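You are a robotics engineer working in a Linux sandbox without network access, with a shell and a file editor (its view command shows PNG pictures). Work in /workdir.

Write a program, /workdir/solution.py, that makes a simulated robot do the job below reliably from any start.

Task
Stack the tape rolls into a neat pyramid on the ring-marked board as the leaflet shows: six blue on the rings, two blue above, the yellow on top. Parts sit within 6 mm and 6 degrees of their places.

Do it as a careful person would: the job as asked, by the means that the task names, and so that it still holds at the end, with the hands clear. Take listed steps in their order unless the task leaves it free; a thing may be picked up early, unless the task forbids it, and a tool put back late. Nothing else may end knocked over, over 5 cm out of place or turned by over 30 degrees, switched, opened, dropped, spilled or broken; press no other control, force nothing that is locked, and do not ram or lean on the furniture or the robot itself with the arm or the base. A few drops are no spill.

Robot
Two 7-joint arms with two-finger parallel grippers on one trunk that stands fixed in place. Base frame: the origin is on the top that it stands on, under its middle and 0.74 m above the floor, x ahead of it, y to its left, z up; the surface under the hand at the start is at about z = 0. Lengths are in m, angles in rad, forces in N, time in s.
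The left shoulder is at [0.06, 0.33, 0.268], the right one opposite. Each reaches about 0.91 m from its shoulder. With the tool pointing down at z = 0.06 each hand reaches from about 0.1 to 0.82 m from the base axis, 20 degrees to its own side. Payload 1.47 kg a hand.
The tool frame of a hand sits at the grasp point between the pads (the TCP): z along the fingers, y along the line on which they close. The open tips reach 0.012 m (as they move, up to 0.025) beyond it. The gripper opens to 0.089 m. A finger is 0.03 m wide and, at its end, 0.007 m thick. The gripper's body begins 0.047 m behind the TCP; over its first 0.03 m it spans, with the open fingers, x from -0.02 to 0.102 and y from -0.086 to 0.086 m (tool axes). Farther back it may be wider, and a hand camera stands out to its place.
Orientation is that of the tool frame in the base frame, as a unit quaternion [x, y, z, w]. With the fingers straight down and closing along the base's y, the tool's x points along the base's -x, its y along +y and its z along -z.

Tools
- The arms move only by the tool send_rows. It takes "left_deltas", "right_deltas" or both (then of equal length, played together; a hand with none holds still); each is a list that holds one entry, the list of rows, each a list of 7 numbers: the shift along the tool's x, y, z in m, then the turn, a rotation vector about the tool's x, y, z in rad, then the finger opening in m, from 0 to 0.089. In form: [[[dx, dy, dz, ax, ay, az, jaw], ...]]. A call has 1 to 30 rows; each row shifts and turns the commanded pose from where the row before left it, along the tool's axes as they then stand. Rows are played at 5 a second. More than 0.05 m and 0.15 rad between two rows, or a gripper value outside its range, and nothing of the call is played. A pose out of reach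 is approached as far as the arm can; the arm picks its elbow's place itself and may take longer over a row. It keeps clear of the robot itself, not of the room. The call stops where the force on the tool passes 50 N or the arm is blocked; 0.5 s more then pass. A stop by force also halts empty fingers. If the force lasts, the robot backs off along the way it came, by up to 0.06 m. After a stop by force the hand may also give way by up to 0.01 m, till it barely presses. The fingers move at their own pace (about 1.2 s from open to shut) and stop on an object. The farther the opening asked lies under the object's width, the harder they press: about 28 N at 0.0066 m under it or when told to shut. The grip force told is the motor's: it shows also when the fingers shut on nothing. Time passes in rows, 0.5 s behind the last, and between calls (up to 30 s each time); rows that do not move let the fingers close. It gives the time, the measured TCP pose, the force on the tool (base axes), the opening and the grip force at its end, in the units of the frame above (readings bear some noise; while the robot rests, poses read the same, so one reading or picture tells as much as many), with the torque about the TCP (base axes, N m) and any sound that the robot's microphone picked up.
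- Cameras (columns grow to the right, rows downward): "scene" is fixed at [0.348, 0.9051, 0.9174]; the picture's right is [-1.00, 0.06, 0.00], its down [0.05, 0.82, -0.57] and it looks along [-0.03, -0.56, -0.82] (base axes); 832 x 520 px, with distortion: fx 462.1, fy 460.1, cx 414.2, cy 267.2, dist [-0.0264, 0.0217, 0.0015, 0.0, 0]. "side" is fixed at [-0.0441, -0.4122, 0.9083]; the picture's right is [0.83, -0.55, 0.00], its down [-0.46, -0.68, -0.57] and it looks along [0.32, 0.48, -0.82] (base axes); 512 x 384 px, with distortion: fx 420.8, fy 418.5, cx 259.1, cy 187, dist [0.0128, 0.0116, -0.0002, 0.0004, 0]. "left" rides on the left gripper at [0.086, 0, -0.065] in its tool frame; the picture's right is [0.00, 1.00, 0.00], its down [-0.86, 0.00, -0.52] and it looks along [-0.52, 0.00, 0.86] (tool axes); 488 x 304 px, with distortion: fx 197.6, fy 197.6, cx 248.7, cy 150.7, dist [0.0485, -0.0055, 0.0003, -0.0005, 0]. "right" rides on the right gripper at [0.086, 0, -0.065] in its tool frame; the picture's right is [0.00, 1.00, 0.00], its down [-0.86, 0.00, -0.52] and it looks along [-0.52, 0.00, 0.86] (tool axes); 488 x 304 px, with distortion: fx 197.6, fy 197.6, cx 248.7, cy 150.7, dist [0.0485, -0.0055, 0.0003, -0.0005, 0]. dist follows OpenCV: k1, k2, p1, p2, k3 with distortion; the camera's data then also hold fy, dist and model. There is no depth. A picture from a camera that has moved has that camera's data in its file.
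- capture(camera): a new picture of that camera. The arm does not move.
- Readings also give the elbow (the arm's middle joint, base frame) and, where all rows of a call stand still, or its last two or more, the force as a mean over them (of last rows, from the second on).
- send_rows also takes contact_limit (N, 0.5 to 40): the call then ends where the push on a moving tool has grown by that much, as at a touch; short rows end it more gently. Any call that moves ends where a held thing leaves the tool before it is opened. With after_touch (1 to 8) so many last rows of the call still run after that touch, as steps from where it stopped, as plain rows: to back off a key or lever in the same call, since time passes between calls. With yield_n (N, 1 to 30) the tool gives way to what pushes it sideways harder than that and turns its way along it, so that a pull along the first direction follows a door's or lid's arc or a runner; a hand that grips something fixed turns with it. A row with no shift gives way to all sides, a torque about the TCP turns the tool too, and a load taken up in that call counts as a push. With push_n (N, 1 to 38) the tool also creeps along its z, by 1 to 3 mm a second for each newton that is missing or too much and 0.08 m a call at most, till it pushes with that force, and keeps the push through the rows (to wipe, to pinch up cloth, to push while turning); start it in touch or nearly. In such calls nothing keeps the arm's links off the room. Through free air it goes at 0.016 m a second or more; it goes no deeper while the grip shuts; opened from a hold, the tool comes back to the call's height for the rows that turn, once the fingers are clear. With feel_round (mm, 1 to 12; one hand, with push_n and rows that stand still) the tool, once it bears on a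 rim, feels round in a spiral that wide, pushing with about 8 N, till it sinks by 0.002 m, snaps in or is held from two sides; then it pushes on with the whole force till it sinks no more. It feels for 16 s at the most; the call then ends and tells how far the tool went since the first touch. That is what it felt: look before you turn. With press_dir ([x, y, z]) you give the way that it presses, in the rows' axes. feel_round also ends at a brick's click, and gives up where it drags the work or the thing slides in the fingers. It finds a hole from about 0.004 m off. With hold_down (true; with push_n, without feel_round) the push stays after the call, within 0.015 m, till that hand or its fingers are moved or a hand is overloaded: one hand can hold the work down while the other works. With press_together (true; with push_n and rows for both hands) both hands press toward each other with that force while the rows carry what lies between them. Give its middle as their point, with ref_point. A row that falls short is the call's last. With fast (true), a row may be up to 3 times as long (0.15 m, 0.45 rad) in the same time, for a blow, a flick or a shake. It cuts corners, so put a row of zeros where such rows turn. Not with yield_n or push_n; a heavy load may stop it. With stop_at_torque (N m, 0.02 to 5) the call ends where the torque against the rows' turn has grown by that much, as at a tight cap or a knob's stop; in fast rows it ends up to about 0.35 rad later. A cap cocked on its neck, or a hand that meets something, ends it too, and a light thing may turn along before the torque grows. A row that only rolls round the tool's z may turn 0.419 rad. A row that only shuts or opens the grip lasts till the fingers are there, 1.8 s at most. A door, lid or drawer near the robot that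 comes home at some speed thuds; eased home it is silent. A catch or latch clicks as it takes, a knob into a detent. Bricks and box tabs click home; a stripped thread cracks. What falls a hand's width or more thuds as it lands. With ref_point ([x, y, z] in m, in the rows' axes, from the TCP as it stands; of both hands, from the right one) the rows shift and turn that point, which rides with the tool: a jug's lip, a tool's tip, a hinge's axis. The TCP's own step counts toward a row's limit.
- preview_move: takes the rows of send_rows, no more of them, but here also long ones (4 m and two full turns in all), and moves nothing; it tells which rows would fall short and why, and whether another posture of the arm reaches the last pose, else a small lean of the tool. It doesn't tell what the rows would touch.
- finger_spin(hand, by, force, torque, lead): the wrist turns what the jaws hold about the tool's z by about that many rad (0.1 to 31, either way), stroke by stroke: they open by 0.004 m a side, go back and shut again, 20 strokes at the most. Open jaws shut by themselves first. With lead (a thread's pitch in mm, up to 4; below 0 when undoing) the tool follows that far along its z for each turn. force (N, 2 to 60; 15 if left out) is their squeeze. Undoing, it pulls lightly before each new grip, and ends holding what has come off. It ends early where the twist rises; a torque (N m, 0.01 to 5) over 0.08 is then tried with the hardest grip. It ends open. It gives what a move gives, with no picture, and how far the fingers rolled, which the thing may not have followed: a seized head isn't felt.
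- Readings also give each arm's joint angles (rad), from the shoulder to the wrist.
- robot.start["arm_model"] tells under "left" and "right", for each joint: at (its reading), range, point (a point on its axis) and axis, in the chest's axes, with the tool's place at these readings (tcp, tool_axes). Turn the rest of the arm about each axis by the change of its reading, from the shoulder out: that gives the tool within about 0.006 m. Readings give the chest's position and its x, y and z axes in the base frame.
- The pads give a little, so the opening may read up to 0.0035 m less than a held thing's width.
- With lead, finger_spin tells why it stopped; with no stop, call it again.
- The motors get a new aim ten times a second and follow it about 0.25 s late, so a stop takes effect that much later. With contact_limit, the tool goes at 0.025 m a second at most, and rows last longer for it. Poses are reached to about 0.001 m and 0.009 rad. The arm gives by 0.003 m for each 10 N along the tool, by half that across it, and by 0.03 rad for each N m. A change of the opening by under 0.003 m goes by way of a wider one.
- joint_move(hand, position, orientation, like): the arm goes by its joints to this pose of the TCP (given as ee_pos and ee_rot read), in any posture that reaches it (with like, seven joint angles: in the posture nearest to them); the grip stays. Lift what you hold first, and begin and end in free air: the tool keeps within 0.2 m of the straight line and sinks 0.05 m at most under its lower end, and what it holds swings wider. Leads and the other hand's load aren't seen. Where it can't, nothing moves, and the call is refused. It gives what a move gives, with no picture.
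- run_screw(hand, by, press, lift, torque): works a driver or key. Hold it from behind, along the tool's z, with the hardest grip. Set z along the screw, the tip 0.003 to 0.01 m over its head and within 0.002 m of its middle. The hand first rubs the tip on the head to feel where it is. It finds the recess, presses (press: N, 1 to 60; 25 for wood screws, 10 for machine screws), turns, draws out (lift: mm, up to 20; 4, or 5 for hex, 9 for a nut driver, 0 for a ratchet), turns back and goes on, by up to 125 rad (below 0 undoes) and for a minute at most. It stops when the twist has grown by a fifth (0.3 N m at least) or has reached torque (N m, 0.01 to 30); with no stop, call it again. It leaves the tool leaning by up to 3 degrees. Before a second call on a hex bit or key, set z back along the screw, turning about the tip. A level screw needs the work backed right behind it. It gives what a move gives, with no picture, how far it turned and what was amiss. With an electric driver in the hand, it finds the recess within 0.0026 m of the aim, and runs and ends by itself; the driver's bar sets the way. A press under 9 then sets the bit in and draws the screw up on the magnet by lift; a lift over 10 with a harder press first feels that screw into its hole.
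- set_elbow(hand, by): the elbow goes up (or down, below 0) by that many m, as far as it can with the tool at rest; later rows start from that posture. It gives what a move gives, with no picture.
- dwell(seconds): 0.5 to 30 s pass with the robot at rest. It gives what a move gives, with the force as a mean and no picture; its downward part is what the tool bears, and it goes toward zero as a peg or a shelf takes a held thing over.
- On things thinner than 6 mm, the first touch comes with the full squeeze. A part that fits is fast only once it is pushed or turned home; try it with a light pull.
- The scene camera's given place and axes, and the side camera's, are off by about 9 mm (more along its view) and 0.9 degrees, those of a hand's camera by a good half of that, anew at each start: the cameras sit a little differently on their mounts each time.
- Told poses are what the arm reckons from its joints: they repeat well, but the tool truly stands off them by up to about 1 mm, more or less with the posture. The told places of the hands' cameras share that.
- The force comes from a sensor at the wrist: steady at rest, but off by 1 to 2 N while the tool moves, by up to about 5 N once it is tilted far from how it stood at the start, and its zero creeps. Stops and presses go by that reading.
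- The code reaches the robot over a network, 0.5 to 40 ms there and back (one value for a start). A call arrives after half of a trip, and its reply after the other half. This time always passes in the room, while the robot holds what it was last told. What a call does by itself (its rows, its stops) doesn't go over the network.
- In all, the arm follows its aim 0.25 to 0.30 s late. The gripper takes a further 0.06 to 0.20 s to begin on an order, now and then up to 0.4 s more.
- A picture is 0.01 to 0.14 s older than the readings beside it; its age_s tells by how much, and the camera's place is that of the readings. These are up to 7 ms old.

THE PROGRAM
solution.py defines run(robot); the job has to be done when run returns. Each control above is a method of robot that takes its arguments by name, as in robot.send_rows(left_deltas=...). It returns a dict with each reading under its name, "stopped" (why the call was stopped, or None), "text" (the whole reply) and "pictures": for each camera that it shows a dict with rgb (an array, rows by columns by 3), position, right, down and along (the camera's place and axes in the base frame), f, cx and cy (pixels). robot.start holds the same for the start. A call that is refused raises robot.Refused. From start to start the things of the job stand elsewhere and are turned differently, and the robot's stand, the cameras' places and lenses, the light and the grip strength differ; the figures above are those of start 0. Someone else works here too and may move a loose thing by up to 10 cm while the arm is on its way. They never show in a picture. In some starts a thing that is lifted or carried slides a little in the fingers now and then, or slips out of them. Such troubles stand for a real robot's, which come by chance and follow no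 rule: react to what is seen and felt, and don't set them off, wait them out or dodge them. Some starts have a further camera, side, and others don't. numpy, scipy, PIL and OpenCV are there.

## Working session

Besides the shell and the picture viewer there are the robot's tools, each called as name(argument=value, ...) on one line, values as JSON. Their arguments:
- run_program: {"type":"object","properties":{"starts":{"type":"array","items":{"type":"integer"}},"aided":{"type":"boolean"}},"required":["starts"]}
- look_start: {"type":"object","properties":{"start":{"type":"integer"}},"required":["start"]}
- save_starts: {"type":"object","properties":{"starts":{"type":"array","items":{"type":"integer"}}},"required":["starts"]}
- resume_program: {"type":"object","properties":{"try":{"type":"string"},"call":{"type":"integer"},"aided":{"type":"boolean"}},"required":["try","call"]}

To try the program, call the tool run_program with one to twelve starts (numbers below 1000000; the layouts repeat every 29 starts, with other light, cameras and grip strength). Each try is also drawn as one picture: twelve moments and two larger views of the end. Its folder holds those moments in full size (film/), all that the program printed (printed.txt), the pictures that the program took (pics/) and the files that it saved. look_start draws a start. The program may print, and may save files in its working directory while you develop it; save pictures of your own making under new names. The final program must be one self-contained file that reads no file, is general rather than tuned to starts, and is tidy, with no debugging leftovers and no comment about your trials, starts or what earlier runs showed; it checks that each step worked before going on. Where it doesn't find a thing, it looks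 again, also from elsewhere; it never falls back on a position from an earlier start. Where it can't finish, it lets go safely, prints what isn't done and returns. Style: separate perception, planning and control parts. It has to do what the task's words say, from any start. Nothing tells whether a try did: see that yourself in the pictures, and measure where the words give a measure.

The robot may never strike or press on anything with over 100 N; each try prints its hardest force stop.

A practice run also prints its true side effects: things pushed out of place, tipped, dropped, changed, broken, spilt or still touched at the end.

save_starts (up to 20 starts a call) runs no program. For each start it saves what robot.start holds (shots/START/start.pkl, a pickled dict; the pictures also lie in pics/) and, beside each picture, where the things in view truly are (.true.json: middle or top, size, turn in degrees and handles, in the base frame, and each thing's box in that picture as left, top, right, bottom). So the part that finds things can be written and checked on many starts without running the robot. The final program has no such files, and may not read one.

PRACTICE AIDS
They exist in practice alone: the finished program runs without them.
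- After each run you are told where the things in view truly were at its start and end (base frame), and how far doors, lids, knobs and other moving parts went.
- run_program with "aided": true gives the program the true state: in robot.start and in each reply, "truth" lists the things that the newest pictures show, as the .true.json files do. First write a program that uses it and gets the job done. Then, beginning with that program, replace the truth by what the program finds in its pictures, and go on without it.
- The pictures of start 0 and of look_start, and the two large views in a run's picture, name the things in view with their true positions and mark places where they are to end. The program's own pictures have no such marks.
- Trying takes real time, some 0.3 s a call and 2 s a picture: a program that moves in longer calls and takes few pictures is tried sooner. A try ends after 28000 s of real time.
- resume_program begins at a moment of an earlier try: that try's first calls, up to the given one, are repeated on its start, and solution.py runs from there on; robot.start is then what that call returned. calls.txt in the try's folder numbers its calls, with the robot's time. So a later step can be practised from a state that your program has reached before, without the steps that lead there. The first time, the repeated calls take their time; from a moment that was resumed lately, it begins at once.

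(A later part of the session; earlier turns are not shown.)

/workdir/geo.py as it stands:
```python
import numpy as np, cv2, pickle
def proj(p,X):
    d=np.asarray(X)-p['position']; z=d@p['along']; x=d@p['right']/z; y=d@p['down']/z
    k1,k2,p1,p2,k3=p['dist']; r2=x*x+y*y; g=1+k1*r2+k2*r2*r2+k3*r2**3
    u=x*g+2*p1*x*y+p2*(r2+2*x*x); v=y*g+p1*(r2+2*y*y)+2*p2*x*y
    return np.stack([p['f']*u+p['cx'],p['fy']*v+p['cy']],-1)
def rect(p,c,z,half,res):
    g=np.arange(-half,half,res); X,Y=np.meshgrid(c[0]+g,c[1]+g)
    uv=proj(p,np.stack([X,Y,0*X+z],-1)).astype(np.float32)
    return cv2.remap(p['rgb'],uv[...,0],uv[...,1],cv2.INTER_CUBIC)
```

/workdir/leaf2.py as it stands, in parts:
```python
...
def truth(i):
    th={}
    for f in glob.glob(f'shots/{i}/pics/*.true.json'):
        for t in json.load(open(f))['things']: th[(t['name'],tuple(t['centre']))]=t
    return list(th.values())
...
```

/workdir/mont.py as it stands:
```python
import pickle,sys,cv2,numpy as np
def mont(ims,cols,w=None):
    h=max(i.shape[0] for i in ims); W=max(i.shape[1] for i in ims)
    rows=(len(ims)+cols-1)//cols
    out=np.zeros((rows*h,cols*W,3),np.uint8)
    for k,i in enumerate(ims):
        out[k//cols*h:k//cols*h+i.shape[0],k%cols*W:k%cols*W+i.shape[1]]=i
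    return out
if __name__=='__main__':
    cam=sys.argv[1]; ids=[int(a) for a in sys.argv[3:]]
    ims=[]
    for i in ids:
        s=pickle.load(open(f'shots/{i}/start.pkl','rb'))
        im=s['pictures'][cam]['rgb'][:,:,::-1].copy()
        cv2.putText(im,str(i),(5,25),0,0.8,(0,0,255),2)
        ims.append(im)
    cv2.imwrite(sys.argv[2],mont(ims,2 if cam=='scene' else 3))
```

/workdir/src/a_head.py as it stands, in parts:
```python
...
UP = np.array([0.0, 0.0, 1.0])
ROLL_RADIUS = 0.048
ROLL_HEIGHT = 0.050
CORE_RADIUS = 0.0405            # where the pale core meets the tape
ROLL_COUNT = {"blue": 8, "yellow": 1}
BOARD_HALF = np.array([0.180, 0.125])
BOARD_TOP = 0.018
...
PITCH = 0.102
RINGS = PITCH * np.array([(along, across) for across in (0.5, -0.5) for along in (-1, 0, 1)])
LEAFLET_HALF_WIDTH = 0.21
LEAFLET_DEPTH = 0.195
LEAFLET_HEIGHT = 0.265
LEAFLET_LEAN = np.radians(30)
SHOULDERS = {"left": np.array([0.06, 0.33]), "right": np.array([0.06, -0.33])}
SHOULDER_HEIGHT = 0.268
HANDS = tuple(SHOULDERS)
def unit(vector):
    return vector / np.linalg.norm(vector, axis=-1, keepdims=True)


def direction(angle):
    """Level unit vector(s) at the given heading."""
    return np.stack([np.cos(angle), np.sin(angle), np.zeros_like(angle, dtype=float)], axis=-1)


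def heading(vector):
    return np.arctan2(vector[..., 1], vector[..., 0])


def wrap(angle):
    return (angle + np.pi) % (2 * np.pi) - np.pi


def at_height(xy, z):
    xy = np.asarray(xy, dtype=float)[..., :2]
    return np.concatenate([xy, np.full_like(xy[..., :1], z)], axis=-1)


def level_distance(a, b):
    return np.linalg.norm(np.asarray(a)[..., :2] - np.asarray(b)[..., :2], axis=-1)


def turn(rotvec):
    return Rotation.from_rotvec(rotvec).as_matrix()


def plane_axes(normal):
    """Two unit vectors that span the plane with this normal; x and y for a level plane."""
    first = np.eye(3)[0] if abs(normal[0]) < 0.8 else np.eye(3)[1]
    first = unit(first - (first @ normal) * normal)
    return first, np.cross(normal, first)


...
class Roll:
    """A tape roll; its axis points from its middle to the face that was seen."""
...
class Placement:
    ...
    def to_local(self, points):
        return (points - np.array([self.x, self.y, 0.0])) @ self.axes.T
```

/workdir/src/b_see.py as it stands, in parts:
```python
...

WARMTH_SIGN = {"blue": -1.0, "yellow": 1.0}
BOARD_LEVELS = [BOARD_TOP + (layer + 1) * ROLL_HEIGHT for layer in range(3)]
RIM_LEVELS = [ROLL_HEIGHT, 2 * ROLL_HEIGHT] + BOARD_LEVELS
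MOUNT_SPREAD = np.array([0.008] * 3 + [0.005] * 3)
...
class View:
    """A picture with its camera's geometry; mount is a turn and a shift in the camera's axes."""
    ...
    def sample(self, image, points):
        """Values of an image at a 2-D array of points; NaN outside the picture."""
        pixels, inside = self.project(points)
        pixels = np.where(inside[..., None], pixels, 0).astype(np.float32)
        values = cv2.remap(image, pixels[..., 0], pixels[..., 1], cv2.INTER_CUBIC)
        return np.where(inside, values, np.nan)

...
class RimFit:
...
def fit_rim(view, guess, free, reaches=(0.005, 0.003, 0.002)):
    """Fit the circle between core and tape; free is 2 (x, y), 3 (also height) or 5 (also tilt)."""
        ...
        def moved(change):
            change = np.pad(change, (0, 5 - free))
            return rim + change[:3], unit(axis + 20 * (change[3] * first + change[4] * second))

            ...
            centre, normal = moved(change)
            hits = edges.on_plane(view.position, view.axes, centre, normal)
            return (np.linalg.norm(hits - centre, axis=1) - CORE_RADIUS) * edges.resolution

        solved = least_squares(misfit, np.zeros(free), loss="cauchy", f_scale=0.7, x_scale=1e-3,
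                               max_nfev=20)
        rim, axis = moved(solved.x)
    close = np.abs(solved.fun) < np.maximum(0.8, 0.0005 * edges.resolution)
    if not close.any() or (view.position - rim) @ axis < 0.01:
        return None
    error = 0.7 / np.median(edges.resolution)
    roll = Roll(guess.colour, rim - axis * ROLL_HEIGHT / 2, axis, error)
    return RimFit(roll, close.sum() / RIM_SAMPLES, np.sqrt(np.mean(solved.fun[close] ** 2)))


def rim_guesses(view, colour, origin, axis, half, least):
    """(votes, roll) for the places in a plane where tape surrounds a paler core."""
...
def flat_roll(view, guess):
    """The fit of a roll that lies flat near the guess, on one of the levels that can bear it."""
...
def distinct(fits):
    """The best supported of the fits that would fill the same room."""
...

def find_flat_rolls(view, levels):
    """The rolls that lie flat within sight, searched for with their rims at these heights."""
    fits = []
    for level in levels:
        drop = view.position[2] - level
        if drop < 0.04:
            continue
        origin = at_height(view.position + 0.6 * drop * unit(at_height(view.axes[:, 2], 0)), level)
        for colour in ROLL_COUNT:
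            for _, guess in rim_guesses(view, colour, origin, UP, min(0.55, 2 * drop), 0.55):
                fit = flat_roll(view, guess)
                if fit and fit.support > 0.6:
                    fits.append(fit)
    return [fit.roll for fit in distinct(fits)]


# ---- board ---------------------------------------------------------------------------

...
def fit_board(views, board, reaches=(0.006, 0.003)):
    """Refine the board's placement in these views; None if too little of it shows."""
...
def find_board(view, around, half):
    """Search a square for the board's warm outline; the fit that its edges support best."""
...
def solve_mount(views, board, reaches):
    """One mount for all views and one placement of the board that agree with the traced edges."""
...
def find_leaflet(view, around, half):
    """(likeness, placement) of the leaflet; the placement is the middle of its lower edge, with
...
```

```bash
cd /workdir; python3 - <<'E'
s=open('src/b_see.py').read()
s=s.replace('''WARMTH_SIGN = {"blue": -1.0, "yellow": 1.0}
''','''WARMTH_SIGN = {"blue": -1.0, "yellow": 1.0}
LEAST_TINT = {"blue": 0.08, "yellow": 0.2}
''')
s=s.replace('''    if not close.any() or (view.position - rim) @ axis < 0.01:
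        return None
''','''    tape = view.sample(view.warmth, rim + (CORE_RADIUS + 0.004) * outward[None, edges.index])[0]
    tinted = WARMTH_SIGN[guess.colour] * tape[close] > LEAST_TINT[guess.colour]
    if tinted.sum() <= close.sum() / 2 or (view.position - rim) @ axis < 0.01:
        return None
''')
old=s[s.index('def find_flat_rolls'):s.index('# ---- board')]
new='''def find_flat_rolls(view, board):
    """The rolls in sight that lie flat on the table, on the board or on other rolls."""
    ahead = 0.6 * unit(at_height(view.axes[:, 2], 0))
    fits = []
    for level in RIM_LEVELS:
        drop = view.position[2] - level
        origin, half = at_height(view.position + drop * ahead, level), min(0.55, 2 * drop)
        if level in BOARD_LEVELS and board is not None:
            origin, half = board.to_base(UP * level), 0.27
        if drop < 0.04:
            continue
        for colour in ROLL_COUNT:
            for _, guess in rim_guesses(view, colour, origin, UP, half, 0.55):
                fit = flat_roll(view, guess)
                if fit and fit.support > 0.6:
                    fits.append(fit)
    return [fit.roll for fit in distinct(fits)]


def find_held_roll(view, expected, tcp, axes):
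    """The roll in the fingers, which may have slid or turned there since it was last seen."""
    best = None
    slips = sorted(itertools.product((0, 0.01, 0.02), (0, -0.2, 0.2), (0, -0.2, 0.2), (0, -0.2, 0.2)),
                   key=np.count_nonzero)
    for sunk, *swing in slips:
        swung = turn(axes @ swing)
        centre = tcp + swung @ (expected.centre - tcp) + sunk * axes[:, 2]
        fit = fit_rim(view, Roll(expected.colour, centre, swung @ expected.axis), 5,
                      (0.006, 0.004, 0.002))
        if fit and level_distance(fit.roll.centre, tcp) < 0.07 and fit.roll.axis @ axes[:, 2] < -0.5:
            best = max(filter(None, (best, fit)), key=lambda fit: fit.support)
            if best.support > 0.45:
                break
    return best.roll if best and best.support > 0.3 else None


'''
s=s.replace(old,new)
open('src/b_see.py','w').write(s)
E
cat > src/c_plan.py <<'E'
# ======================================================================================
# Planning
# ======================================================================================
# A pose is an array (x, y, z, yaw, lean about x, lean about y). Its yaw is counted on from the
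# direction shoulder -> hand, so that it also tells how far the wrist is wound.

FINGERS_DOWN = np.diag([-1.0, 1.0, -1.0])
WINDING_RANGE = (0.5, 2 * np.pi - 0.5)
WRIST_BEHIND_TCP = 0.247
WRIST_OFFSET = 0.076
WRIST_REACH = (0.135, 0.642)

OPEN_JAW = 0.04
RELEASE_JAW = 0.03
GRIP_RADIUS = 0.0415            # from a roll's axis to the middle of the jaws on its wall
GRIP_RISE = 0.009               # from a roll's middle up to the TCP
HOVER = 0.085
PLACE_HOVER = 0.07

GOOD_FIT = 0.003                # a roll farther off its place is set down again
FAIR_FIT = 0.005                # ... unless it bears others or has been set down often

# The hand as balls (x, y, z, radius) in the tool frame: fingers, body, wrist and camera.
HAND_BALLS = np.array(
    [(x, side * (OPEN_JAW / 2 + y), z, 0.005) for x in (-0.011, 0.011) for side in (-1, 1)
     for y, z in ((0.002, 0.02), (0.008, 0.0), (0.018, -0.022))]
    + [(0, side * y, z, radius) for side in (-1, 1)
       for y, z, radius in ((0.048, -0.058, 0.02), (0.025, -0.085, 0.036), (0.02, -0.125, 0.04))]
    + [(0, 0, -z, 0.055) for z in (0.17, 0.23, 0.29)]
    + [(0.092, 0, -0.075, 0.028), (0.06, 0, -0.1, 0.018), (-0.055, 0, -0.12, 0.032)])


@dataclass(frozen=True)
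class Slot:
    """A place in the pyramid, in the board's frame, and the leaflet's step that fills it."""
    step: int
    colour: str
    along: float
    across: float
    layer: int

    def centre(self, board):
        return board.to_base([self.along, self.across, BOARD_LEVELS[self.layer] - ROLL_HEIGHT / 2])

    def __str__(self):
        name = ("back row", "front row", "second layer", "top")[self.step]
        return f"{self.colour} roll, {name}, at {self.along:+.3f} m along the board"


SLOTS = ([Slot(int(across < 0), "blue", along, across, 0) for along, across in RINGS]
         + [Slot(2, "blue", along, 0.0, 1) for along in (-PITCH / 2, PITCH / 2)]
         + [Slot(3, "yellow", 0.0, 0.0, 2)])


def tool_axes(poses):
    return turn(at_height(poses[..., 4:], 0)) @ turn(poses[..., 3:4] * UP) @ FINGERS_DOWN


def outward(hand, position):
    return heading(position[..., :2] - SHOULDERS[hand])


def winding(hand, poses):
    return poses[..., 3] - outward(hand, poses)


def make_pose(hand, position, axes, near_winding=np.pi):
    fingers = axes[..., 2]
    angle = np.arccos(np.clip(-fingers[..., 2:], -1, 1))
    lean = np.cross(fingers, UP) / np.sinc(angle / np.pi)
    near = outward(hand, position) + near_winding
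    yaw = near + wrap(heading(-(turn(-lean) @ axes)[..., 0]) - near)
    return np.concatenate([position, yaw[..., None], lean[..., :2]], axis=-1)


def shifted(poses, shift):
    return poses + np.r_[shift, 0, 0, 0]


def reach_margin(hand, poses):
    """How far the poses are from the arm's limits, in metres; below 0 they are out of reach."""
    wrist = poses[..., :3] - WRIST_BEHIND_TCP * tool_axes(poses)[..., 2]
    stretch = np.hypot(level_distance(wrist, SHOULDERS[hand]) - WRIST_OFFSET,
                       wrist[..., 2] - SHOULDER_HEIGHT)
    wound = winding(hand, poses)
    return np.min([stretch - WRIST_REACH[0], WRIST_REACH[1] - stretch,
                   level_distance(poses, SHOULDERS[hand]) - 0.15,
                   0.1 * (wound - WINDING_RANGE[0]), 0.1 * (WINDING_RANGE[1] - wound)], axis=0)


def cylinder_distance(points, centre, axis, radius, half_length):
    along = (points - centre) @ axis
    across = np.linalg.norm(points - centre - along[..., None] * axis, axis=-1)
    return box_distance(across - radius, np.abs(along) - half_length)


def box_distance(*beyond):
    """Signed distance to a body from the distances beyond its mutually square faces."""
    return np.linalg.norm(np.maximum(beyond, 0), axis=0) + np.minimum(np.max(beyond, axis=0), 0)


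class World:
    """What has been seen of the board, the leaflet and the rolls that no hand holds."""

    def __init__(self):
        self.board = None
        self.leaflet = None
        self.rolls = []
        self.tries = dict.fromkeys(SLOTS, 0)

    def set_board(self, board):
        """Keep the board's rows as they were counted; at first, the far row is the back row."""
        near = -np.pi / 2 if self.board is None else self.board.yaw
        self.board = replace(board, yaw=near + wrap(2 * (board.yaw - near)) / 2)

    def note(self, seen):
        """Take in the rolls of one picture."""
        matches = [self.nearest(roll.colour, roll.centre, 0.04) for roll in seen]
        for roll, known in zip(seen, matches):
            if known is None:
                self.add(roll, unmoved=matches)
            elif (roll.error < 1.5 * known.error
                  or np.linalg.norm(roll.centre - known.centre) > 0.003 + 4 * roll.error):
                known.centre, known.axis, known.error = roll.centre, roll.axis, roll.error

    def add(self, roll, unmoved=()):
        """Enter a roll at a new place; a roll that it must have come from is forgotten."""
        doubtful = [other for other in self.rolls if other not in unmoved]
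        gone = [other for other in doubtful if level_distance(other.centre, roll.centre) < 0.07
                and abs(other.centre[2] - roll.centre[2]) < 0.03]
        if not gone and self.missing(roll.colour) <= 0:
            loose = [other for other in doubtful
                     if other.colour == roll.colour and self.slot_of(other) is None]
            gone = sorted(loose, key=lambda other: level_distance(other.centre, roll.centre))[:1]
        self.rolls = [other for other in self.rolls if other not in gone] + [roll]

    def forget(self, roll):
        self.rolls = [other for other in self.rolls if other is not roll]

    def nearest(self, colour, point, within):
        near = [(np.linalg.norm(roll.centre - point), roll) for roll in self.rolls
                if roll.colour == colour]
        distance, roll = min(near, key=lambda entry: entry[0], default=(np.inf, None))
        return roll if distance < within else None

    def missing(self, colour):
        return ROLL_COUNT[colour] - sum(roll.colour == colour for roll in self.rolls)

    def complete(self):
        return all(self.missing(colour) <= 0 for colour in ROLL_COUNT)

    def borne_by(self, roll):
        """The rolls that rest or lean on this one."""
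        return [other for other in self.rolls if other.centre[2] > roll.centre[2] + 0.02
                and level_distance(other.centre, roll.centre) < 0.09 and other.tilt < 1.3]

    def filling(self, slot):
        """The roll that sits well in the slot, if any."""
        roll = self.nearest(slot.colour, slot.centre(self.board), FAIR_FIT)
        if roll is None or roll.tilt > np.radians(4):
            return None
        good = np.linalg.norm(roll.centre - slot.centre(self.board)) < GOOD_FIT
        return roll if good or self.borne_by(roll) or self.tries[slot] >= 3 else None

    def slot_of(self, roll):
        if self.board is None:
            return None
        return next((slot for slot in SLOTS if self.filling(slot) is roll), None)

    def open_slots(self):
        return [slot for slot in SLOTS if self.board is None or self.filling(slot) is None]

    def in_the_way(self, slot):
        """The rolls that take up the slot's room or the room above it."""
        centre = slot.centre(self.board)
        blocking = []
        for roll in self.rolls:
            home = self.slot_of(roll)
            if home is not None and home.layer <= slot.layer:
                continue
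            if level_distance(roll.centre, centre) < 0.0985 and roll.top > centre[2] - 0.02:
                blocking.append(roll)
        return blocking

    def free_depth(self):
        """The x up to which the room is known to be free of the wall: things stand that far."""
        depths = [0.62] + [roll.centre[0] + ROLL_RADIUS + 0.02 for roll in self.rolls]
        if self.leaflet is not None:
            depths.append(self.leaflet.to_base([LEAFLET_DEPTH, 0, 0])[0])
        return max(depths)

    def room_around(self, hand, points, rolls):
        """Distance from points to the nearest obstacle, less the margin kept to it."""
        gaps = [cylinder_distance(points, roll.centre, roll.axis, ROLL_RADIUS, ROLL_HEIGHT / 2)
                - 0.002 for roll in rolls]
        gaps.append(self.free_depth() - points[..., 0])
        gaps.append(level_distance(points, np.zeros(2)) - 0.085)
        for name, shoulder in SHOULDERS.items():
            gaps.append(level_distance(points, shoulder) - 0.07)
            if name != hand:
                gaps.append(cylinder_distance(points, at_height(shoulder, 0.45), UP, 0.125, 0.28))
        if self.leaflet is not None:
            x, y, z = np.moveaxis(self.leaflet.to_local(points), -1, 0)
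            face = z * np.sin(LEAFLET_LEAN) - x * np.cos(LEAFLET_LEAN)
            gaps.append(box_distance(np.maximum(face, z - LEAFLET_HEIGHT),
                                     np.abs(y) - LEAFLET_HALF_WIDTH) - 0.018)
        return np.min(gaps, axis=0)

    def clearance(self, hand, poses, rolls, held=None):
        """Room left at each pose around the hand and the roll that it holds (in the tool frame)."""
        balls = HAND_BALLS
        if held is not None:
            first, second = plane_axes(held.axis)
            ring = direction(np.linspace(0, 2 * np.pi, 12, endpoint=False))[:, :2] @ [first, second]
            load = held.centre + 0.035 * ring - 0.012 * held.axis
            balls = np.vstack([balls, np.c_[load, np.full(len(load), 0.028)]])
        points = poses[:, None, :3] + balls[:, :3] @ tool_axes(poses).transpose(0, 2, 1)
        return (self.room_around(hand, points, rolls) - balls[:, 3]).min(axis=1)


def pose_costs(world, hand, poses, back_off, rolls):
    """Cost of working at each pose and of backing off from it; infinite where that won't do."""
    way = [shifted(poses, share * back_off) for share in (0.0, 0.5, 1.0)]
    reach = np.min([reach_margin(hand, stage) for stage in way], axis=0)
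    room = np.min([world.clearance(hand, stage, rolls) for stage in way], axis=0)
    cost = 2 * np.exp(-np.maximum(reach, 0) / 0.02) + 3 * np.exp(-np.maximum(room, 0) / 0.012)
    return np.where((reach >= 0) & (room >= 0), cost, np.inf)


def wall_grasps(world, hand, roll):
    """(poses, costs, sides) of the grips on a roll's wall; side tells which finger is outside."""
    first, second = plane_axes(roll.axis)
    angles, sides, leans = (grid.ravel() for grid in np.meshgrid(
        np.radians(np.arange(0, 360, 10)), (-1, 1), (0.0, 0.1, 0.2)))
    radial = np.cos(angles)[:, None] * first + np.sin(angles)[:, None] * second
    cos, sin = np.cos(leans)[:, None], np.sin(leans)[:, None]
    fingers = -cos * roll.axis - sin * radial
    closing = sides[:, None] * (cos * radial - sin * roll.axis)
    poses = make_pose(hand, roll.centre + GRIP_RADIUS * radial + GRIP_RISE * roll.axis,
                      np.stack([np.cross(closing, fingers), closing, fingers], axis=-1))
    others = [other for other in world.rolls if other is not roll]
    return poses, pose_costs(world, hand, poses, HOVER * roll.axis, others) + 10 * leans, sides


def ideal_hold(colour, side):
    """A roll in the tool frame as a grip on its wall holds it."""
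    return Roll(colour, np.array([0, -side * GRIP_RADIUS, GRIP_RISE]), -UP)


def setting_poses(hand, held, centre, yaws):
    """Poses that hold the roll level with its middle at this point, one for each yaw."""
    hinge = np.cross(held.axis, -UP)
    levelling = turn(hinge / np.sinc(np.arccos(np.clip(-held.axis[2], -1, 1)) / np.pi))
    axes = turn(np.asarray(yaws)[:, None] * UP) @ FINGERS_DOWN @ levelling
    return make_pose(hand, centre - axes @ held.centre, axes)


def set_downs(world, hand, held, centre, rolls):
    """(poses, costs) of the ways to set the held roll down at this point among these rolls."""
    poses = setting_poses(hand, held, centre, np.radians(np.arange(0, 360, 7.5)))
    return poses, pose_costs(world, hand, poses, PLACE_HOVER * UP, rolls)


def ranked(hand, poses, costs, start):
    """The poses that will do, the best first; winding the wrist far from start costs a little."""
    costs = costs + 0.1 * np.abs(winding(hand, poses) - winding(hand, start))
    return [poses[index] for index in np.argsort(costs) if np.isfinite(costs[index])]


def free_spot(world, hand, roll, hands):
    """A bare spot of table where these hands can work, as near to the roll as may be.

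    The table is known to extend around the robot's shoulders and the things that stand on it.
    """
    others = [other for other in world.rolls if other is not roll]
    known = [world.board.y, *(shoulder[1] for shoulder in SHOULDERS.values()),
             *(other.centre[1] for other in world.rolls)]
    spots = at_height(list(itertools.product(np.arange(0.16, 0.56, 0.02),
                                             np.arange(min(known) + 0.06, max(known), 0.02))),
                      ROLL_HEIGHT / 2)
    off_board = box_distance(*(np.abs(world.board.to_local(spots)[:, :2]) - BOARD_HALF).T)
    room = np.minimum(world.room_around(hand, spots, others), off_board) - ROLL_RADIUS
    stretch = np.array([level_distance(spots, SHOULDERS[name]) for name in hands])
    usable = (room > 0.012) & (stretch.min(axis=0) > 0.2) & (stretch.max(axis=0) < 0.68)
    cost = level_distance(spots, roll.centre) - 8 * np.minimum(room, 0.04)
    return spots[usable][cost[usable].argmin()] if usable.any() else None


@dataclass
class Move:
    """Carry a roll with a hand, held from one side, to a slot or else to a spot on the table."""
    roll: Roll
    hand: str
    side: int
    slot: Slot = None
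    spot: np.ndarray = None


class MovePlanner:
    """Chooses the next roll to move, so that the rolls still to come also get a hand each."""

    GRIPS = list(itertools.product(HANDS, (-1, 1)))
    HANDOVER = 30.0
    NEVER = 1000.0

    def __init__(self, world, active_hand, failures):
        self.world = world
        self.active_hand = active_hand
        self.failures = failures

    def pick_costs(self, roll):
        """For each of GRIPS, the cost of the best way to pick the roll up."""
        costs = []
        for hand in HANDS:
            _, options, sides = wall_grasps(self.world, hand, roll)
            costs += [options[sides == side].min() + 4 * self.failures(roll.centre, hand, side)
                      for side in (-1, 1)]
        return np.array(costs)

    def place_costs(self, colour, centre, rolls):
        return np.array([set_downs(self.world, hand, ideal_hold(colour, side), centre, rolls)[1].min()
                         + 4 * self.failures(centre, hand, side) for hand, side in self.GRIPS])

    def slot_costs(self, slot, filled):
        """Costs of filling the slot among the rolls that stand, and with these slots filled too."""
        board, blocking = self.world.board, self.world.in_the_way(slot)
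        rolls = [roll for roll in self.world.rolls if roll not in blocking]
        rolls += [Roll(other.colour, other.centre(board)) for other in filled if other != slot]
        return self.place_costs(slot.colour, slot.centre(board), rolls)

    def best_move(self, roll, costs, **goal):
        costs = costs + [0.5 * (hand != self.active_hand) for hand, _ in self.GRIPS]
        return Move(roll, *self.GRIPS[costs.argmin()], **goal) if np.isfinite(costs.min()) else None

    def set_aside(self, roll, hands=None):
        """Move the roll, or first the highest that rests on it, to a bare spot of the table."""
        while self.world.borne_by(roll):
            roll = max(self.world.borne_by(roll), key=lambda other: other.centre[2])
        picking = self.pick_costs(roll)
        hand = self.GRIPS[picking.argmin()][0]
        spot = free_spot(self.world, hand, roll, hands or [hand])
        if spot is None:
            return None
        others = [other for other in self.world.rolls if other is not roll]
        return self.best_move(roll, picking + self.place_costs(roll.colour, spot, others), spot=spot)

    def fill(self, slot, roll, picking):
        if self.world.borne_by(roll):
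            return self.set_aside(roll)
        return (self.best_move(roll, picking + self.slot_costs(slot, ()), slot=slot)
                or self.set_aside(roll, HANDS))

    def next_move(self):
        """The next move in the leaflet's order, or None if no known roll will serve."""
        world = self.world
        slots = world.open_slots()
        due = [slot for slot in slots if slot.step == slots[0].step]
        for slot in due:
            blocking = world.in_the_way(slot)
            if len(blocking) == 1 and blocking[0].colour == slot.colour:
                return self.fill(slot, blocking[0], self.pick_costs(blocking[0]))
            if blocking:
                return self.set_aside(max(blocking, key=lambda roll: level_distance(
                    roll.centre, slot.centre(world.board))))
        slots = [slot for slot in slots if slot.colour == due[0].colour]
        rolls = [roll for roll in world.rolls
                 if roll.colour == due[0].colour and world.slot_of(roll) is None]
        if not rolls:
            return None
        picking = [self.pick_costs(roll) for roll in rolls]
        placing = [self.slot_costs(slot, [other for other in slots if other.layer <= slot.layer])
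                   for slot in slots]
        table = np.empty((len(slots), len(rolls)))
        for (i, slot), (j, roll) in itertools.product(enumerate(slots), enumerate(rolls)):
            way = level_distance(roll.centre, slot.centre(world.board))
            handover = min(picking[j].min() + self.HANDOVER, self.NEVER)
            table[i, j] = min((picking[j] + placing[i]).min(), handover) + 3 * way ** 2
            if len(rolls) < len(slots) and slot not in due:
                table[i, j] += self.NEVER
        pairs = [pair for pair in zip(*linear_sum_assignment(table)) if slots[pair[0]] in due]
        pairs.sort(key=lambda pair: -min((picking[pair[1]] + placing[pair[0]]).min(), self.NEVER))
        moves = (self.fill(slots[i], rolls[j], picking[j]) for i, j in pairs)
        return next(filter(None, moves), None)


def viewpoints(world, hand, target, wound, height, sideways=0.0, held=None):
    """Clear poses with the wrist wound that far from which the camera sees the target, best first."""
    ticks = np.arange(-0.24, 0.25, 0.02)
    shifts = np.array(list(itertools.product(ticks, ticks, (0.0, 0.05, 0.1))))
    positions = at_height(target, height) + shifts
    yaws = outward(hand, positions) + wound
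    wanted = at_height(target, height) - (0.45 * (height - target[2]) - 0.05) * direction(yaws)
    cost = np.linalg.norm(positions - wanted - sideways * direction(yaws + np.pi / 2), axis=1)
    poses = np.c_[positions, yaws, np.zeros((len(yaws), 2))][np.argsort(cost)]
    poses = poses[(reach_margin(hand, poses) > 0.015) & (level_distance(poses, SHOULDERS[hand]) > 0.25)]
    return list(poses[world.clearance(hand, poses, world.rolls, held) > 0.02][:4])


def polar_pose(hand, angle, radius, height, wound):
    """A pose on a circle around the shoulder; the angle counts toward the arm's own side."""
    angle *= np.sign(SHOULDERS[hand][1])
    position = at_height(SHOULDERS[hand], height) + radius * direction(angle)
    return np.r_[position, angle + wound, 0.0, 0.0]


def effort(poses):
    """Length of each step of a path, with turning counted as the way it could go meanwhile."""
    steps = np.diff(poses, axis=0)
    return np.maximum(np.linalg.norm(steps[:, :3], axis=1), 0.25 * np.linalg.norm(steps[:, 3:], axis=1))


def resampled(poses, shares):
    """The poses at these shares of a path's length."""
    along = np.r_[0, np.cumsum(effort(poses) + 1e-9)]
    return np.column_stack([np.interp(shares * along[-1], along, column) for column in poses.T])


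def plan_path(world, hand, start, goal, held=None):
    """The shortest clear path that rises, swings around the shoulder and sinks; None if none is."""
    def polar(pose, height):
        return np.r_[level_distance(pose, SHOULDERS[hand]), outward(hand, pose), height,
                     winding(hand, pose), pose[4:]]

    def path_through(corners):
        radius, angle, height, wound, *lean = np.vstack(
            [np.linspace(a, b, 12) for a, b in zip(corners, corners[1:])]).T
        position = at_height(SHOULDERS[hand], 0) + radius[:, None] * direction(angle)
        return np.column_stack([position[:, :2], height, angle + wound, *lean])

    paths = []
    highest = max(start[2], goal[2])
    for rise, via in itertools.product((None, 0, 0.025, 0.05, 0.1, 0.16),
                                       (None, 0.23, 0.28, 0.34, 0.41, 0.5, 0.6)):
        first, last = (polar(pose, pose[2] if rise is None else highest + rise)
                       for pose in (start, goal))
        middle = [] if via is None else [np.r_[via, end[1:4], 0, 0] for end in (first, last)]
        paths.append(path_through([polar(start, start[2]), first, *middle, last, polar(goal, goal[2])]))
    ends = np.array([start, goal])
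    least_room = min(0.012, world.clearance(hand, ends, world.rolls, held).min() - 0.003)
    least_reach = min(0.005, reach_margin(hand, ends).min() - 0.002)
    for path in sorted(paths, key=lambda path: effort(path).sum()):
        poses = resampled(path, np.linspace(0, 1, int(effort(path).sum() / 0.012) + 3))
        if (reach_margin(hand, poses).min() >= least_reach
                and world.clearance(hand, poses, world.rolls, held).min() >= least_room):
            return path
    return None


E
cat > src/d_ctrl.py <<'E'
# ======================================================================================
# Control
# ======================================================================================

ROW_LIMIT = 30
FREE_STEP = 0.032               # of path length in a row
CARRY_STEP = 0.024
FINE_STEP = 0.01
TOUCH_FORCE = 4.0
WALL_OPENING = (0.007, 0.019)   # what the jaws read on a roll's wall
WRIST_SENSE = {"left": 1.0, "right": -1.0}


class Mishap(Exception):
    """A step didn't work; the job looks and plans anew."""


class Dropped(Mishap):
    """The roll has left the fingers."""


class Arm:
    """Moves one hand along paths of poses and keeps its readings."""

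    def __init__(self, robot, hand):
        self.robot = robot
        self.hand = hand
        self.read(robot.start)
        self.aim = self.pose
        self.jaw = OPEN_JAW
        self.held = None        # the roll in the fingers, in the tool frame

    def read(self, reply):
        axes = Rotation.from_quat(reply[f"{self.hand}_ee_rot"]).as_matrix()
        wound = np.pi + WRIST_SENSE[self.hand] * reply[f"{self.hand}_joint angles"][-1]
        self.pose = make_pose(self.hand, np.array(reply[f"{self.hand}_ee_pos"]), axes, wound)
        self.opening = reply[f"{self.hand}_opening"]

    def rows(self, poses):
        poses = np.vstack([self.aim, poses])
        axes = tool_axes(poses)
        shifts = np.einsum("nij,ni->nj", axes[:-1], np.diff(poses[:, :3], axis=0))
        turns = Rotation.from_matrix(axes[:-1].transpose(0, 2, 1) @ axes[1:]).as_rotvec()
        return {f"{self.hand}_deltas": [np.c_[shifts, turns, np.full(len(shifts), self.jaw)].tolist()]}

    def can_follow(self, path):
        count = int(np.clip(effort(path).sum() / 0.04, 2, ROW_LIMIT))
        poses = resampled(path, np.linspace(0, 1, count + 1)[1:])
        return "fall short" not in self.robot.preview_move(**self.rows(poses))["text"]

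    def send(self, poses, **options):
        """Play one call; True if it ran to its end."""
        reply = self.robot.send_rows(**self.rows(poses), **options)
        self.read(reply)
        error = self.pose - poses[-1]
        on_course = not reply["stopped"] and effort(np.array([self.pose, poses[-1]]))[0] < 0.005
        self.aim = poses[-1] + 0.25 * error if on_course else self.pose
        if self.held is not None and self.jaw == 0 and self.opening < WALL_OPENING[0]:
            raise Dropped("the roll slipped out of the fingers")
        return not reply["stopped"]

    def follow(self, path):
        """Go along a path through free air, starting and stopping softly."""
        path = np.vstack([self.aim, path[1:]])
        step = FREE_STEP if self.held is None else CARRY_STEP
        length = effort(path).sum()
        calls = int(length / (step * (ROW_LIMIT - 5))) + 1
        count = int(np.ceil(length / calls / step)) + 3
        pace = np.minimum(np.minimum(np.arange(1, count + 1), np.arange(count, -1, -1)[1:] + 1), 3)
        shares = np.r_[np.cumsum(pace) / pace.sum(), 1.0]
        for call in range(calls):
            if not self.send(resampled(path, (call + shares) / calls)):
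                self.send(self.aim[None])
                raise Mishap(f"the {self.hand} arm was stopped on its way")
        if level_distance(self.pose, path[-1]) > 0.02:
            raise Mishap(f"the {self.hand} arm fell short")

    def move(self, pose):
        self.follow(np.array([self.aim, pose]))

    def feel_toward(self, pose):
        """Go slowly and straight; True if the hand or its roll touched something on the way."""
        line = np.array([self.aim, pose])
        count = int(np.clip(np.ceil(effort(line)[0] / FINE_STEP), 1, ROW_LIMIT))
        poses = resampled(line, np.linspace(0, 1, count + 1)[1:])
        return not self.send(poses, contact_limit=TOUCH_FORCE)

    def set_jaw(self, opening):
        self.jaw = opening
        self.send(np.array([self.aim] * 2))

    def to_base(self, roll):
        axes = tool_axes(self.pose)
        return replace(roll, centre=self.pose[:3] + axes @ roll.centre, axis=axes @ roll.axis)

    def to_tool(self, roll):
        axes = tool_axes(self.pose)
        return replace(roll, centre=(roll.centre - self.pose[:3]) @ axes, axis=roll.axis @ axes)


E
cat > src/e_job.py <<'E'
# ======================================================================================
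# The job
# ======================================================================================

MOST_MOVES = 45
SWEEP_RADIUS = 0.42
SWEEP_HEIGHT = 0.30
PARK_ANGLE = 1.15
# Views of the board for calibrating a camera: winding of the wrist, height, shift sideways.
CALIBRATION_VIEWS = [(0.9, 0.23, 0.07), (2.4, 0.17, -0.07), (3.9, 0.23, 0.07), (5.3, 0.17, -0.07)]


class GiveUp(Exception):
    """The job can't be finished."""


class Job:
    def __init__(self, robot):
        self.robot = robot
        self.arms = {hand: Arm(robot, hand) for hand in HANDS}
        self.mounts = {}
        self.world = World()
        self.active = None
        self.failed = []
        self.checked = False

    # ---- getting about ---------------------------------------------------------------

    def use(self, hand):
        """The arm of this hand, with the other one out of its way."""
        if self.active != hand:
            self.park(next(other for other in HANDS if other != hand))
            self.active = hand
        return self.arms[hand]

    def park(self, hand):
        arm = self.arms[hand]
        wound = np.clip(winding(hand, arm.aim), 1.2, 2 * np.pi - 1.2)
        goals = [polar_pose(hand, PARK_ANGLE, radius, SWEEP_HEIGHT, wound)
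                 for radius in (SWEEP_RADIUS, 0.35, 0.5)]
        if np.linalg.norm(arm.aim[:3] - goals[0][:3]) > 0.03:
            self.travel(arm, goals)

    def travel(self, arm, goals, back_off=np.zeros(3)):
        """Go to the first goal that the arm can work at, but stop that far short; returns it."""
        for goal in goals[:12]:
            path = plan_path(self.world, arm.hand, arm.aim, shifted(goal, back_off), arm.held)
            if path is not None and arm.can_follow(np.vstack([path, goal])):
                arm.follow(path)
                return goal
        raise Mishap(f"the {arm.hand} arm has no clear way")

    # ---- looking ---------------------------------------------------------------------

    def capture(self, camera):
        picture = self.robot.capture(camera=camera)["pictures"][camera]
        return View(picture, self.mounts.get(camera, np.zeros(6)))

    def look(self, arm):
        """Take a picture and note the rolls in it; returns the view and the rolls."""
        view = self.capture(arm.hand)
        seen = find_flat_rolls(view, self.world.board)
        if arm.held is not None:
            seen = [roll for roll in seen if np.linalg.norm(roll.centre - arm.pose[:3]) > 0.075]
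        self.world.note(seen)
        return view, seen

    def spot_board(self, view, around, half):
        """Search the view for the board; True if it is there."""
        fit = find_board(view, around, half)
        if fit is None or fit.ring_support < 25:
            return False
        self.world.set_board(fit.board)
        return True

    def spot_leaflet(self, view, around, half):
        likeness, leaflet = find_leaflet(view, around, half)
        if likeness > 0.6:
            self.world.leaflet = leaflet
        return likeness > 0.6

    def sweep(self, hand, angles, wound):
        """Yields the arm at stations on an arc over the table."""
        arm = self.use(hand)
        for angle in angles:
            try:
                self.travel(arm, [polar_pose(hand, angle, radius, SWEEP_HEIGHT, wound)
                                  for radius in (SWEEP_RADIUS, 0.35, 0.28)])
            except Mishap as mishap:
                print(f"Skipping a view: {mishap}.")
                continue
            yield arm

    def wider_views(self):
        """Yields new pictures of the whole table: the fixed cameras', then the hands' on arcs."""
        for camera in self.robot.start["pictures"]:
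            if camera not in HANDS:
                yield self.capture(camera)
        for hand, wound in itertools.product(HANDS, (np.pi / 2, 3 * np.pi / 2)):
            for arm in self.sweep(hand, np.arange(-0.9, 1.2, 0.5), wound):
                yield self.capture(arm.hand)

    def find_furnishings(self):
        """Find the board and the leaflet roughly."""
        pictures = self.robot.start["pictures"]
        first = [View(pictures[name]) for name in sorted(pictures, key=lambda name: name not in HANDS)]
        for view in itertools.chain(first, self.wider_views()):
            if self.world.board is None:
                self.spot_board(view, (0.35, 0.0), 0.5)
            if self.world.leaflet is None:
                self.spot_leaflet(view, (0.55, 0.0), 0.45)
            if self.world.board is not None and self.world.leaflet is not None:
                return
        if self.world.board is None:
            raise GiveUp("the board was not found")

    def calibrate(self, hand):
        """Find how the hand's camera sits on its mount, from views of the board's rings."""
        arm = self.use(hand)
        plan = CALIBRATION_VIEWS if winding(hand, arm.aim) < np.pi else CALIBRATION_VIEWS[::-1]
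        views = []
        for wound, height, sideways in plan + plan[-2::-1] + plan[1:]:
            middle = self.world.board.to_base(UP * BOARD_TOP)
            try:
                self.travel(arm, viewpoints(self.world, hand, middle, wound, height, sideways))
            except Mishap as mishap:
                print(f"Skipping a view: {mishap}.")
                continue
            view = self.capture(hand)
            if not self.spot_board(view, middle, 0.15):
                continue
            if level_distance(self.world.board.to_base(UP * 0), middle) > 0.035:
                views = []
            views = views[-3:] + [view]
            if len(views) < len(plan):
                continue
            mount, board, agreeing = solve_mount(views, self.world.board, (0.02, 0.01, 0.005, 0.003))
            if min(agreeing) > 40:
                self.mounts[hand] = mount
                self.world.set_board(board)
                for view in views:
                    self.world.note(find_flat_rolls(view, self.world.board))
                return
        raise GiveUp(f"the {hand} camera could not be calibrated on the rings")

    def take_stock(self):
        self.find_furnishings()
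        for hand in HANDS:
            self.calibrate(hand)
            side = np.sign(SHOULDERS[hand][1])
            first = side * outward(hand, self.world.board.to_base(UP * 0)) + 0.3
            angles = np.arange(PARK_ANGLE, first, -0.5)[::-1]
            for arm in self.sweep(hand, angles, np.pi - side * np.pi / 2):
                self.look(arm)
                if self.world.complete():
                    break

    def search(self):
        """Look over the whole table until no roll is missing."""
        for view in self.wider_views():
            self.world.note(find_flat_rolls(view, self.world.board))
            if self.world.complete():
                return

    def overviews(self, arm):
        """Yields pictures of the board from over it, each from another side."""
        top = max([BOARD_TOP] + [roll.top for roll in self.world.rolls])
        wounds = sorted((1.2, 2.5, 3.8, 5.1), key=lambda wound: abs(wound - winding(arm.hand, arm.aim)))
        for wound in wounds:
            middle = self.world.board.to_base(UP * top)
            try:
                self.travel(arm, viewpoints(self.world, arm.hand, middle, wound, top + 0.14,
                                            held=arm.held))
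            except Mishap as mishap:
                print(f"Skipping a view: {mishap}.")
                continue
            yield self.look(arm)[0]

    def board_unmoved(self, view):
        fit = fit_board([view], self.world.board)
        if fit is None or fit.support < 25:
            return False
        rings = at_height(RINGS, 0)
        shift = level_distance(fit.board.to_base(rings), self.world.board.to_base(rings)).max()
        return shift < 0.003 + min(3 * fit.spread, 0.003)

    def confirm_board(self, arm):
        """Look at the board from above, and measure it anew if it has been moved."""
        views = []
        for view in self.overviews(arm):
            if self.board_unmoved(view):
                return
            fit = find_board(view, self.world.board.to_base(UP * 0), 0.15)
            if fit is None or fit.support < 40:
                continue
            views.append(view)
            fit = fit_board(views[-2:], fit.board)
            if len(views) >= 2 and fit is not None:
                self.world.set_board(fit.board)
                self.checked = False
                print("The board has been moved.")
                return
        raise Mishap("the board is not where it was")

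    def check_stack(self):
        """Measure the rolls on the board from above; one that shows in no view is forgotten."""
        middle = self.world.board.to_base(UP * 0)
        near = [hand for hand in HANDS if level_distance(middle, SHOULDERS[hand]) < 0.58]
        arm = self.use(self.active if self.active in near or not near else near[0])
        unseen = [roll for roll in self.world.rolls if self.world.slot_of(roll)]
        board_seen = False
        for view in self.overviews(arm):
            board_seen = board_seen or self.board_unmoved(view)
            for roll in list(unseen):
                fit = fit_rim(view, roll, 2)
                if fit and fit.support > 0.4:
                    self.world.note([fit.roll])
                    unseen.remove(roll)
            if board_seen and all(self.world.borne_by(roll) for roll in unseen):
                self.checked = True
                return
        for roll in [roll for roll in unseen if not self.world.borne_by(roll)]:
            self.world.forget(roll)
        if not board_seen:
            self.confirm_board(arm)

    # ---- handling --------------------------------------------------------------------

    def failures(self, point, hand, side):
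        return sum(np.linalg.norm(point - where) < 0.03 and grip == (hand, side)
                   for where, grip in self.failed)

    def pick(self, move):
        arm, roll = self.use(move.hand), move.roll
        poses, costs, sides = wall_grasps(self.world, arm.hand, roll)
        planned = roll.centre
        options = ranked(arm.hand, poses, np.where(sides == move.side, costs, np.inf), arm.aim)
        grasp = self.travel(arm, options, HOVER * roll.axis)
        view, _ = self.look(arm)
        fit = flat_roll(view, roll)
        if fit is None or fit.support < 0.5:
            self.world.forget(roll)
            raise Mishap(f"the {roll.colour} roll is no longer where it was")
        roll.centre, roll.error = fit.roll.centre, fit.roll.error
        grasp = shifted(grasp, roll.centre - planned)
        others = [other for other in self.world.rolls if other is not roll]
        if pose_costs(self.world, arm.hand, grasp[None], HOVER * roll.axis, others)[0] == np.inf:
            raise Mishap(f"the {roll.colour} roll needs another grip")
        arm.move(shifted(grasp, 0.7 * HOVER * roll.axis))
        touched = arm.feel_toward(grasp)
        if not touched:
            arm.set_jaw(0.0)
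        if touched or not WALL_OPENING[0] < arm.opening < WALL_OPENING[1]:
            arm.set_jaw(OPEN_JAW)
            arm.move(shifted(grasp, HOVER * roll.axis))
            raise Mishap(f"the fingers missed the {roll.colour} roll's wall")
        self.world.forget(roll)
        arm.held = ideal_hold(roll.colour, move.side)
        arm.move(shifted(grasp, HOVER * UP))

    def measure_held(self, arm, view):
        roll = find_held_roll(view, arm.to_base(arm.held), arm.pose[:3], tool_axes(arm.pose))
        if roll is None:
            print("The held roll's rim doesn't show; going by the grip and by touch.")
        else:
            arm.held = arm.to_tool(roll)

    def place(self, move):
        arm, world = self.arms[move.hand], self.world
        for _ in range(3):
            centre = move.slot.centre(world.board) if move.slot else move.spot
            poses, costs = set_downs(world, arm.hand, arm.held, centre, world.rolls)
            pose = self.travel(arm, ranked(arm.hand, poses, costs, arm.aim), PLACE_HOVER * UP)
            view, _ = self.look(arm)
            self.measure_held(arm, view)
            if move.slot is None or self.board_unmoved(view):
                break
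            before = world.board
            self.confirm_board(arm)
            if world.board is before:
                pose = self.travel(arm, [pose], PLACE_HOVER * UP)
                break
        else:
            raise Mishap("the board keeps moving")
        if move.slot and world.in_the_way(move.slot):
            raise Mishap("another roll is in the way")
        self.set_down(arm, centre, pose[3], 0.002 if move.slot else 0.008)
        if move.slot:
            world.tries[move.slot] += 1

    def set_down(self, arm, centre, yaw, tolerance):
        """Lower the roll till it stands at the point, let go, and measure where it stays."""
        for _ in range(5):
            pose = setting_poses(arm.hand, arm.held, centre, [yaw])[0]
            arm.move(np.r_[pose[:2], max(arm.aim[2], pose[2] + 0.004), pose[3:]])
            arm.feel_toward(shifted(pose, -0.008 * UP))
            self.measure_held(arm, self.capture(arm.hand))
            roll = arm.to_base(arm.held)
            standing = abs(roll.centre[2] - centre[2]) < 0.005
            if standing and roll.tilt < 0.04 and level_distance(roll.centre, centre) < tolerance:
                break
            arm.move(shifted(arm.aim, 0.008 * UP))
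        else:
            arm.feel_toward(shifted(arm.aim, -0.016 * UP))
            if not standing:
                arm.move(shifted(pose, PLACE_HOVER * UP))
                raise Mishap("the roll doesn't come down to its place")
        self.let_go(arm, Roll(roll.colour, at_height(roll.centre, centre[2]), error=np.inf))

    def let_go(self, arm, roll):
        arm.held = None
        arm.set_jaw(RELEASE_JAW)
        self.world.add(roll, unmoved=self.world.rolls)
        arm.move(shifted(arm.aim, HOVER * UP))
        arm.jaw = OPEN_JAW
        view, _ = self.look(arm)
        fit = flat_roll(view, roll)
        if fit is None or fit.support < 0.5:
            self.world.forget(roll)
            raise Mishap("the roll didn't stay where it was set down")
        roll.centre, roll.error = fit.roll.centre, fit.roll.error

    def put_away(self, arm):
        """Set the held roll down on a bare spot of the table."""
        spot = free_spot(self.world, arm.hand, arm.to_base(arm.held), [arm.hand])
        if spot is None:
            raise GiveUp("there is no room to set the roll down")
        self.place(Move(arm.held, arm.hand, 0, spot=spot))

    def after_drop(self, arm):
        where = arm.to_base(arm.held).centre
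        arm.held = None
        self.checked = False
        arm.jaw = OPEN_JAW
        arm.move(np.r_[arm.aim[:2], arm.aim[2] + 0.06, arm.aim[3:]])
        self.robot.dwell(seconds=2.0)
        self.travel(arm, viewpoints(self.world, arm.hand, at_height(where, 0.03),
                                    np.clip(winding(arm.hand, arm.aim), 0.8, 5.5), 0.24))
        self.look(arm)

    def carry_out(self, move):
        goal = move.slot.centre(self.world.board) if move.slot else move.spot
        where = move.roll.centre
        try:
            self.pick(move)
            where = goal
            self.place(move)
        except Dropped:
            raise
        except Mishap:
            self.failed.append((where, (move.hand, move.side)))
            raise
        if move.slot:
            offset = level_distance(self.world.nearest(move.roll.colour, goal, np.inf).centre, goal)
            print(f"Set down: {move.slot}, {1000 * offset:.1f} mm off.")

    # ---- the whole -------------------------------------------------------------------

    def step(self):
        """Do the next thing that is due; True once the pyramid stands and has been checked."""
        world = self.world
        for arm in self.arms.values():
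            if arm.held is not None and arm.opening < WALL_OPENING[0]:
                self.after_drop(arm)
            elif arm.held is not None:
                self.put_away(arm)
        slots = world.open_slots()
        if not self.checked and len(slots) < len(SLOTS):
            self.check_stack()
            return False
        if not slots:
            return True
        move = MovePlanner(world, self.active, self.failures).next_move()
        if move is None:
            self.search()
            move = MovePlanner(world, self.active, self.failures).next_move()
        if move is None:
            raise GiveUp(f"no {slots[0].colour} roll was found within reach")
        self.checked = True
        self.carry_out(move)
        if move.slot and all(slot.layer != move.slot.layer for slot in world.open_slots()):
            self.checked = False
        return False

    def build(self):
        self.take_stock()
        for _ in range(MOST_MOVES):
            try:
                if self.step():
                    return
            except Mishap as mishap:
                print(f"Trying again: {mishap}.")
        raise GiveUp("too many tries")

    def withdraw(self):
        """Let go of anything still held, and take both hands away from the work."""
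        for hand in sorted(HANDS, key=lambda hand: hand != self.active):
            arm = self.arms[hand]
            try:
                if arm.held is not None:
                    arm.feel_toward(np.r_[arm.aim[:2], 0.025, arm.aim[3:]])
                    arm.held = None
                    arm.set_jaw(RELEASE_JAW)
                    arm.move(shifted(arm.aim, HOVER * UP))
                self.park(hand)
            except (Mishap, self.robot.Refused) as trouble:
                print(f"The {hand} arm stays where it is: {trouble}.")


def run(robot):
    job = Job(robot)
    try:
        job.build()
        print("The pyramid stands.")
    except (GiveUp, Mishap, robot.Refused) as trouble:
        print(f"Stopping: {trouble}.")
        for slot in job.world.open_slots():
            print(f"Not done: {slot}.")
    job.withdraw()
E
cat > src/z_dev.py <<'E'


# ---------------------------------------------------------------- development wrapper
_run = run
def run(robot):
    import pickle, builtins, time, traceback
    np.set_printoptions(precision=4, suppress=True, linewidth=200)
    trace_file = open('trace.txt', 'w')
    log = {'calls': [], 'mounts': {}, 'truth': []}
    state = {'n': 0, 't': 0}
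    def tr(*a):
        builtins.print(f"[{state['n']} {state['t']}]", *a, file=trace_file, flush=True)
    def pr(*a):
        builtins.print(f"[{state['n']} {state['t']}]", *a); tr('PRINT', *a)
    globals()['print'] = pr
    class Spy:
        Refused = robot.Refused
        start = robot.start
        def __getattr__(self, name):
            def call(**k):
                r = getattr(robot, name)(**k)
                state['n'] += 1; state['t'] = r.get('t', state['t'])
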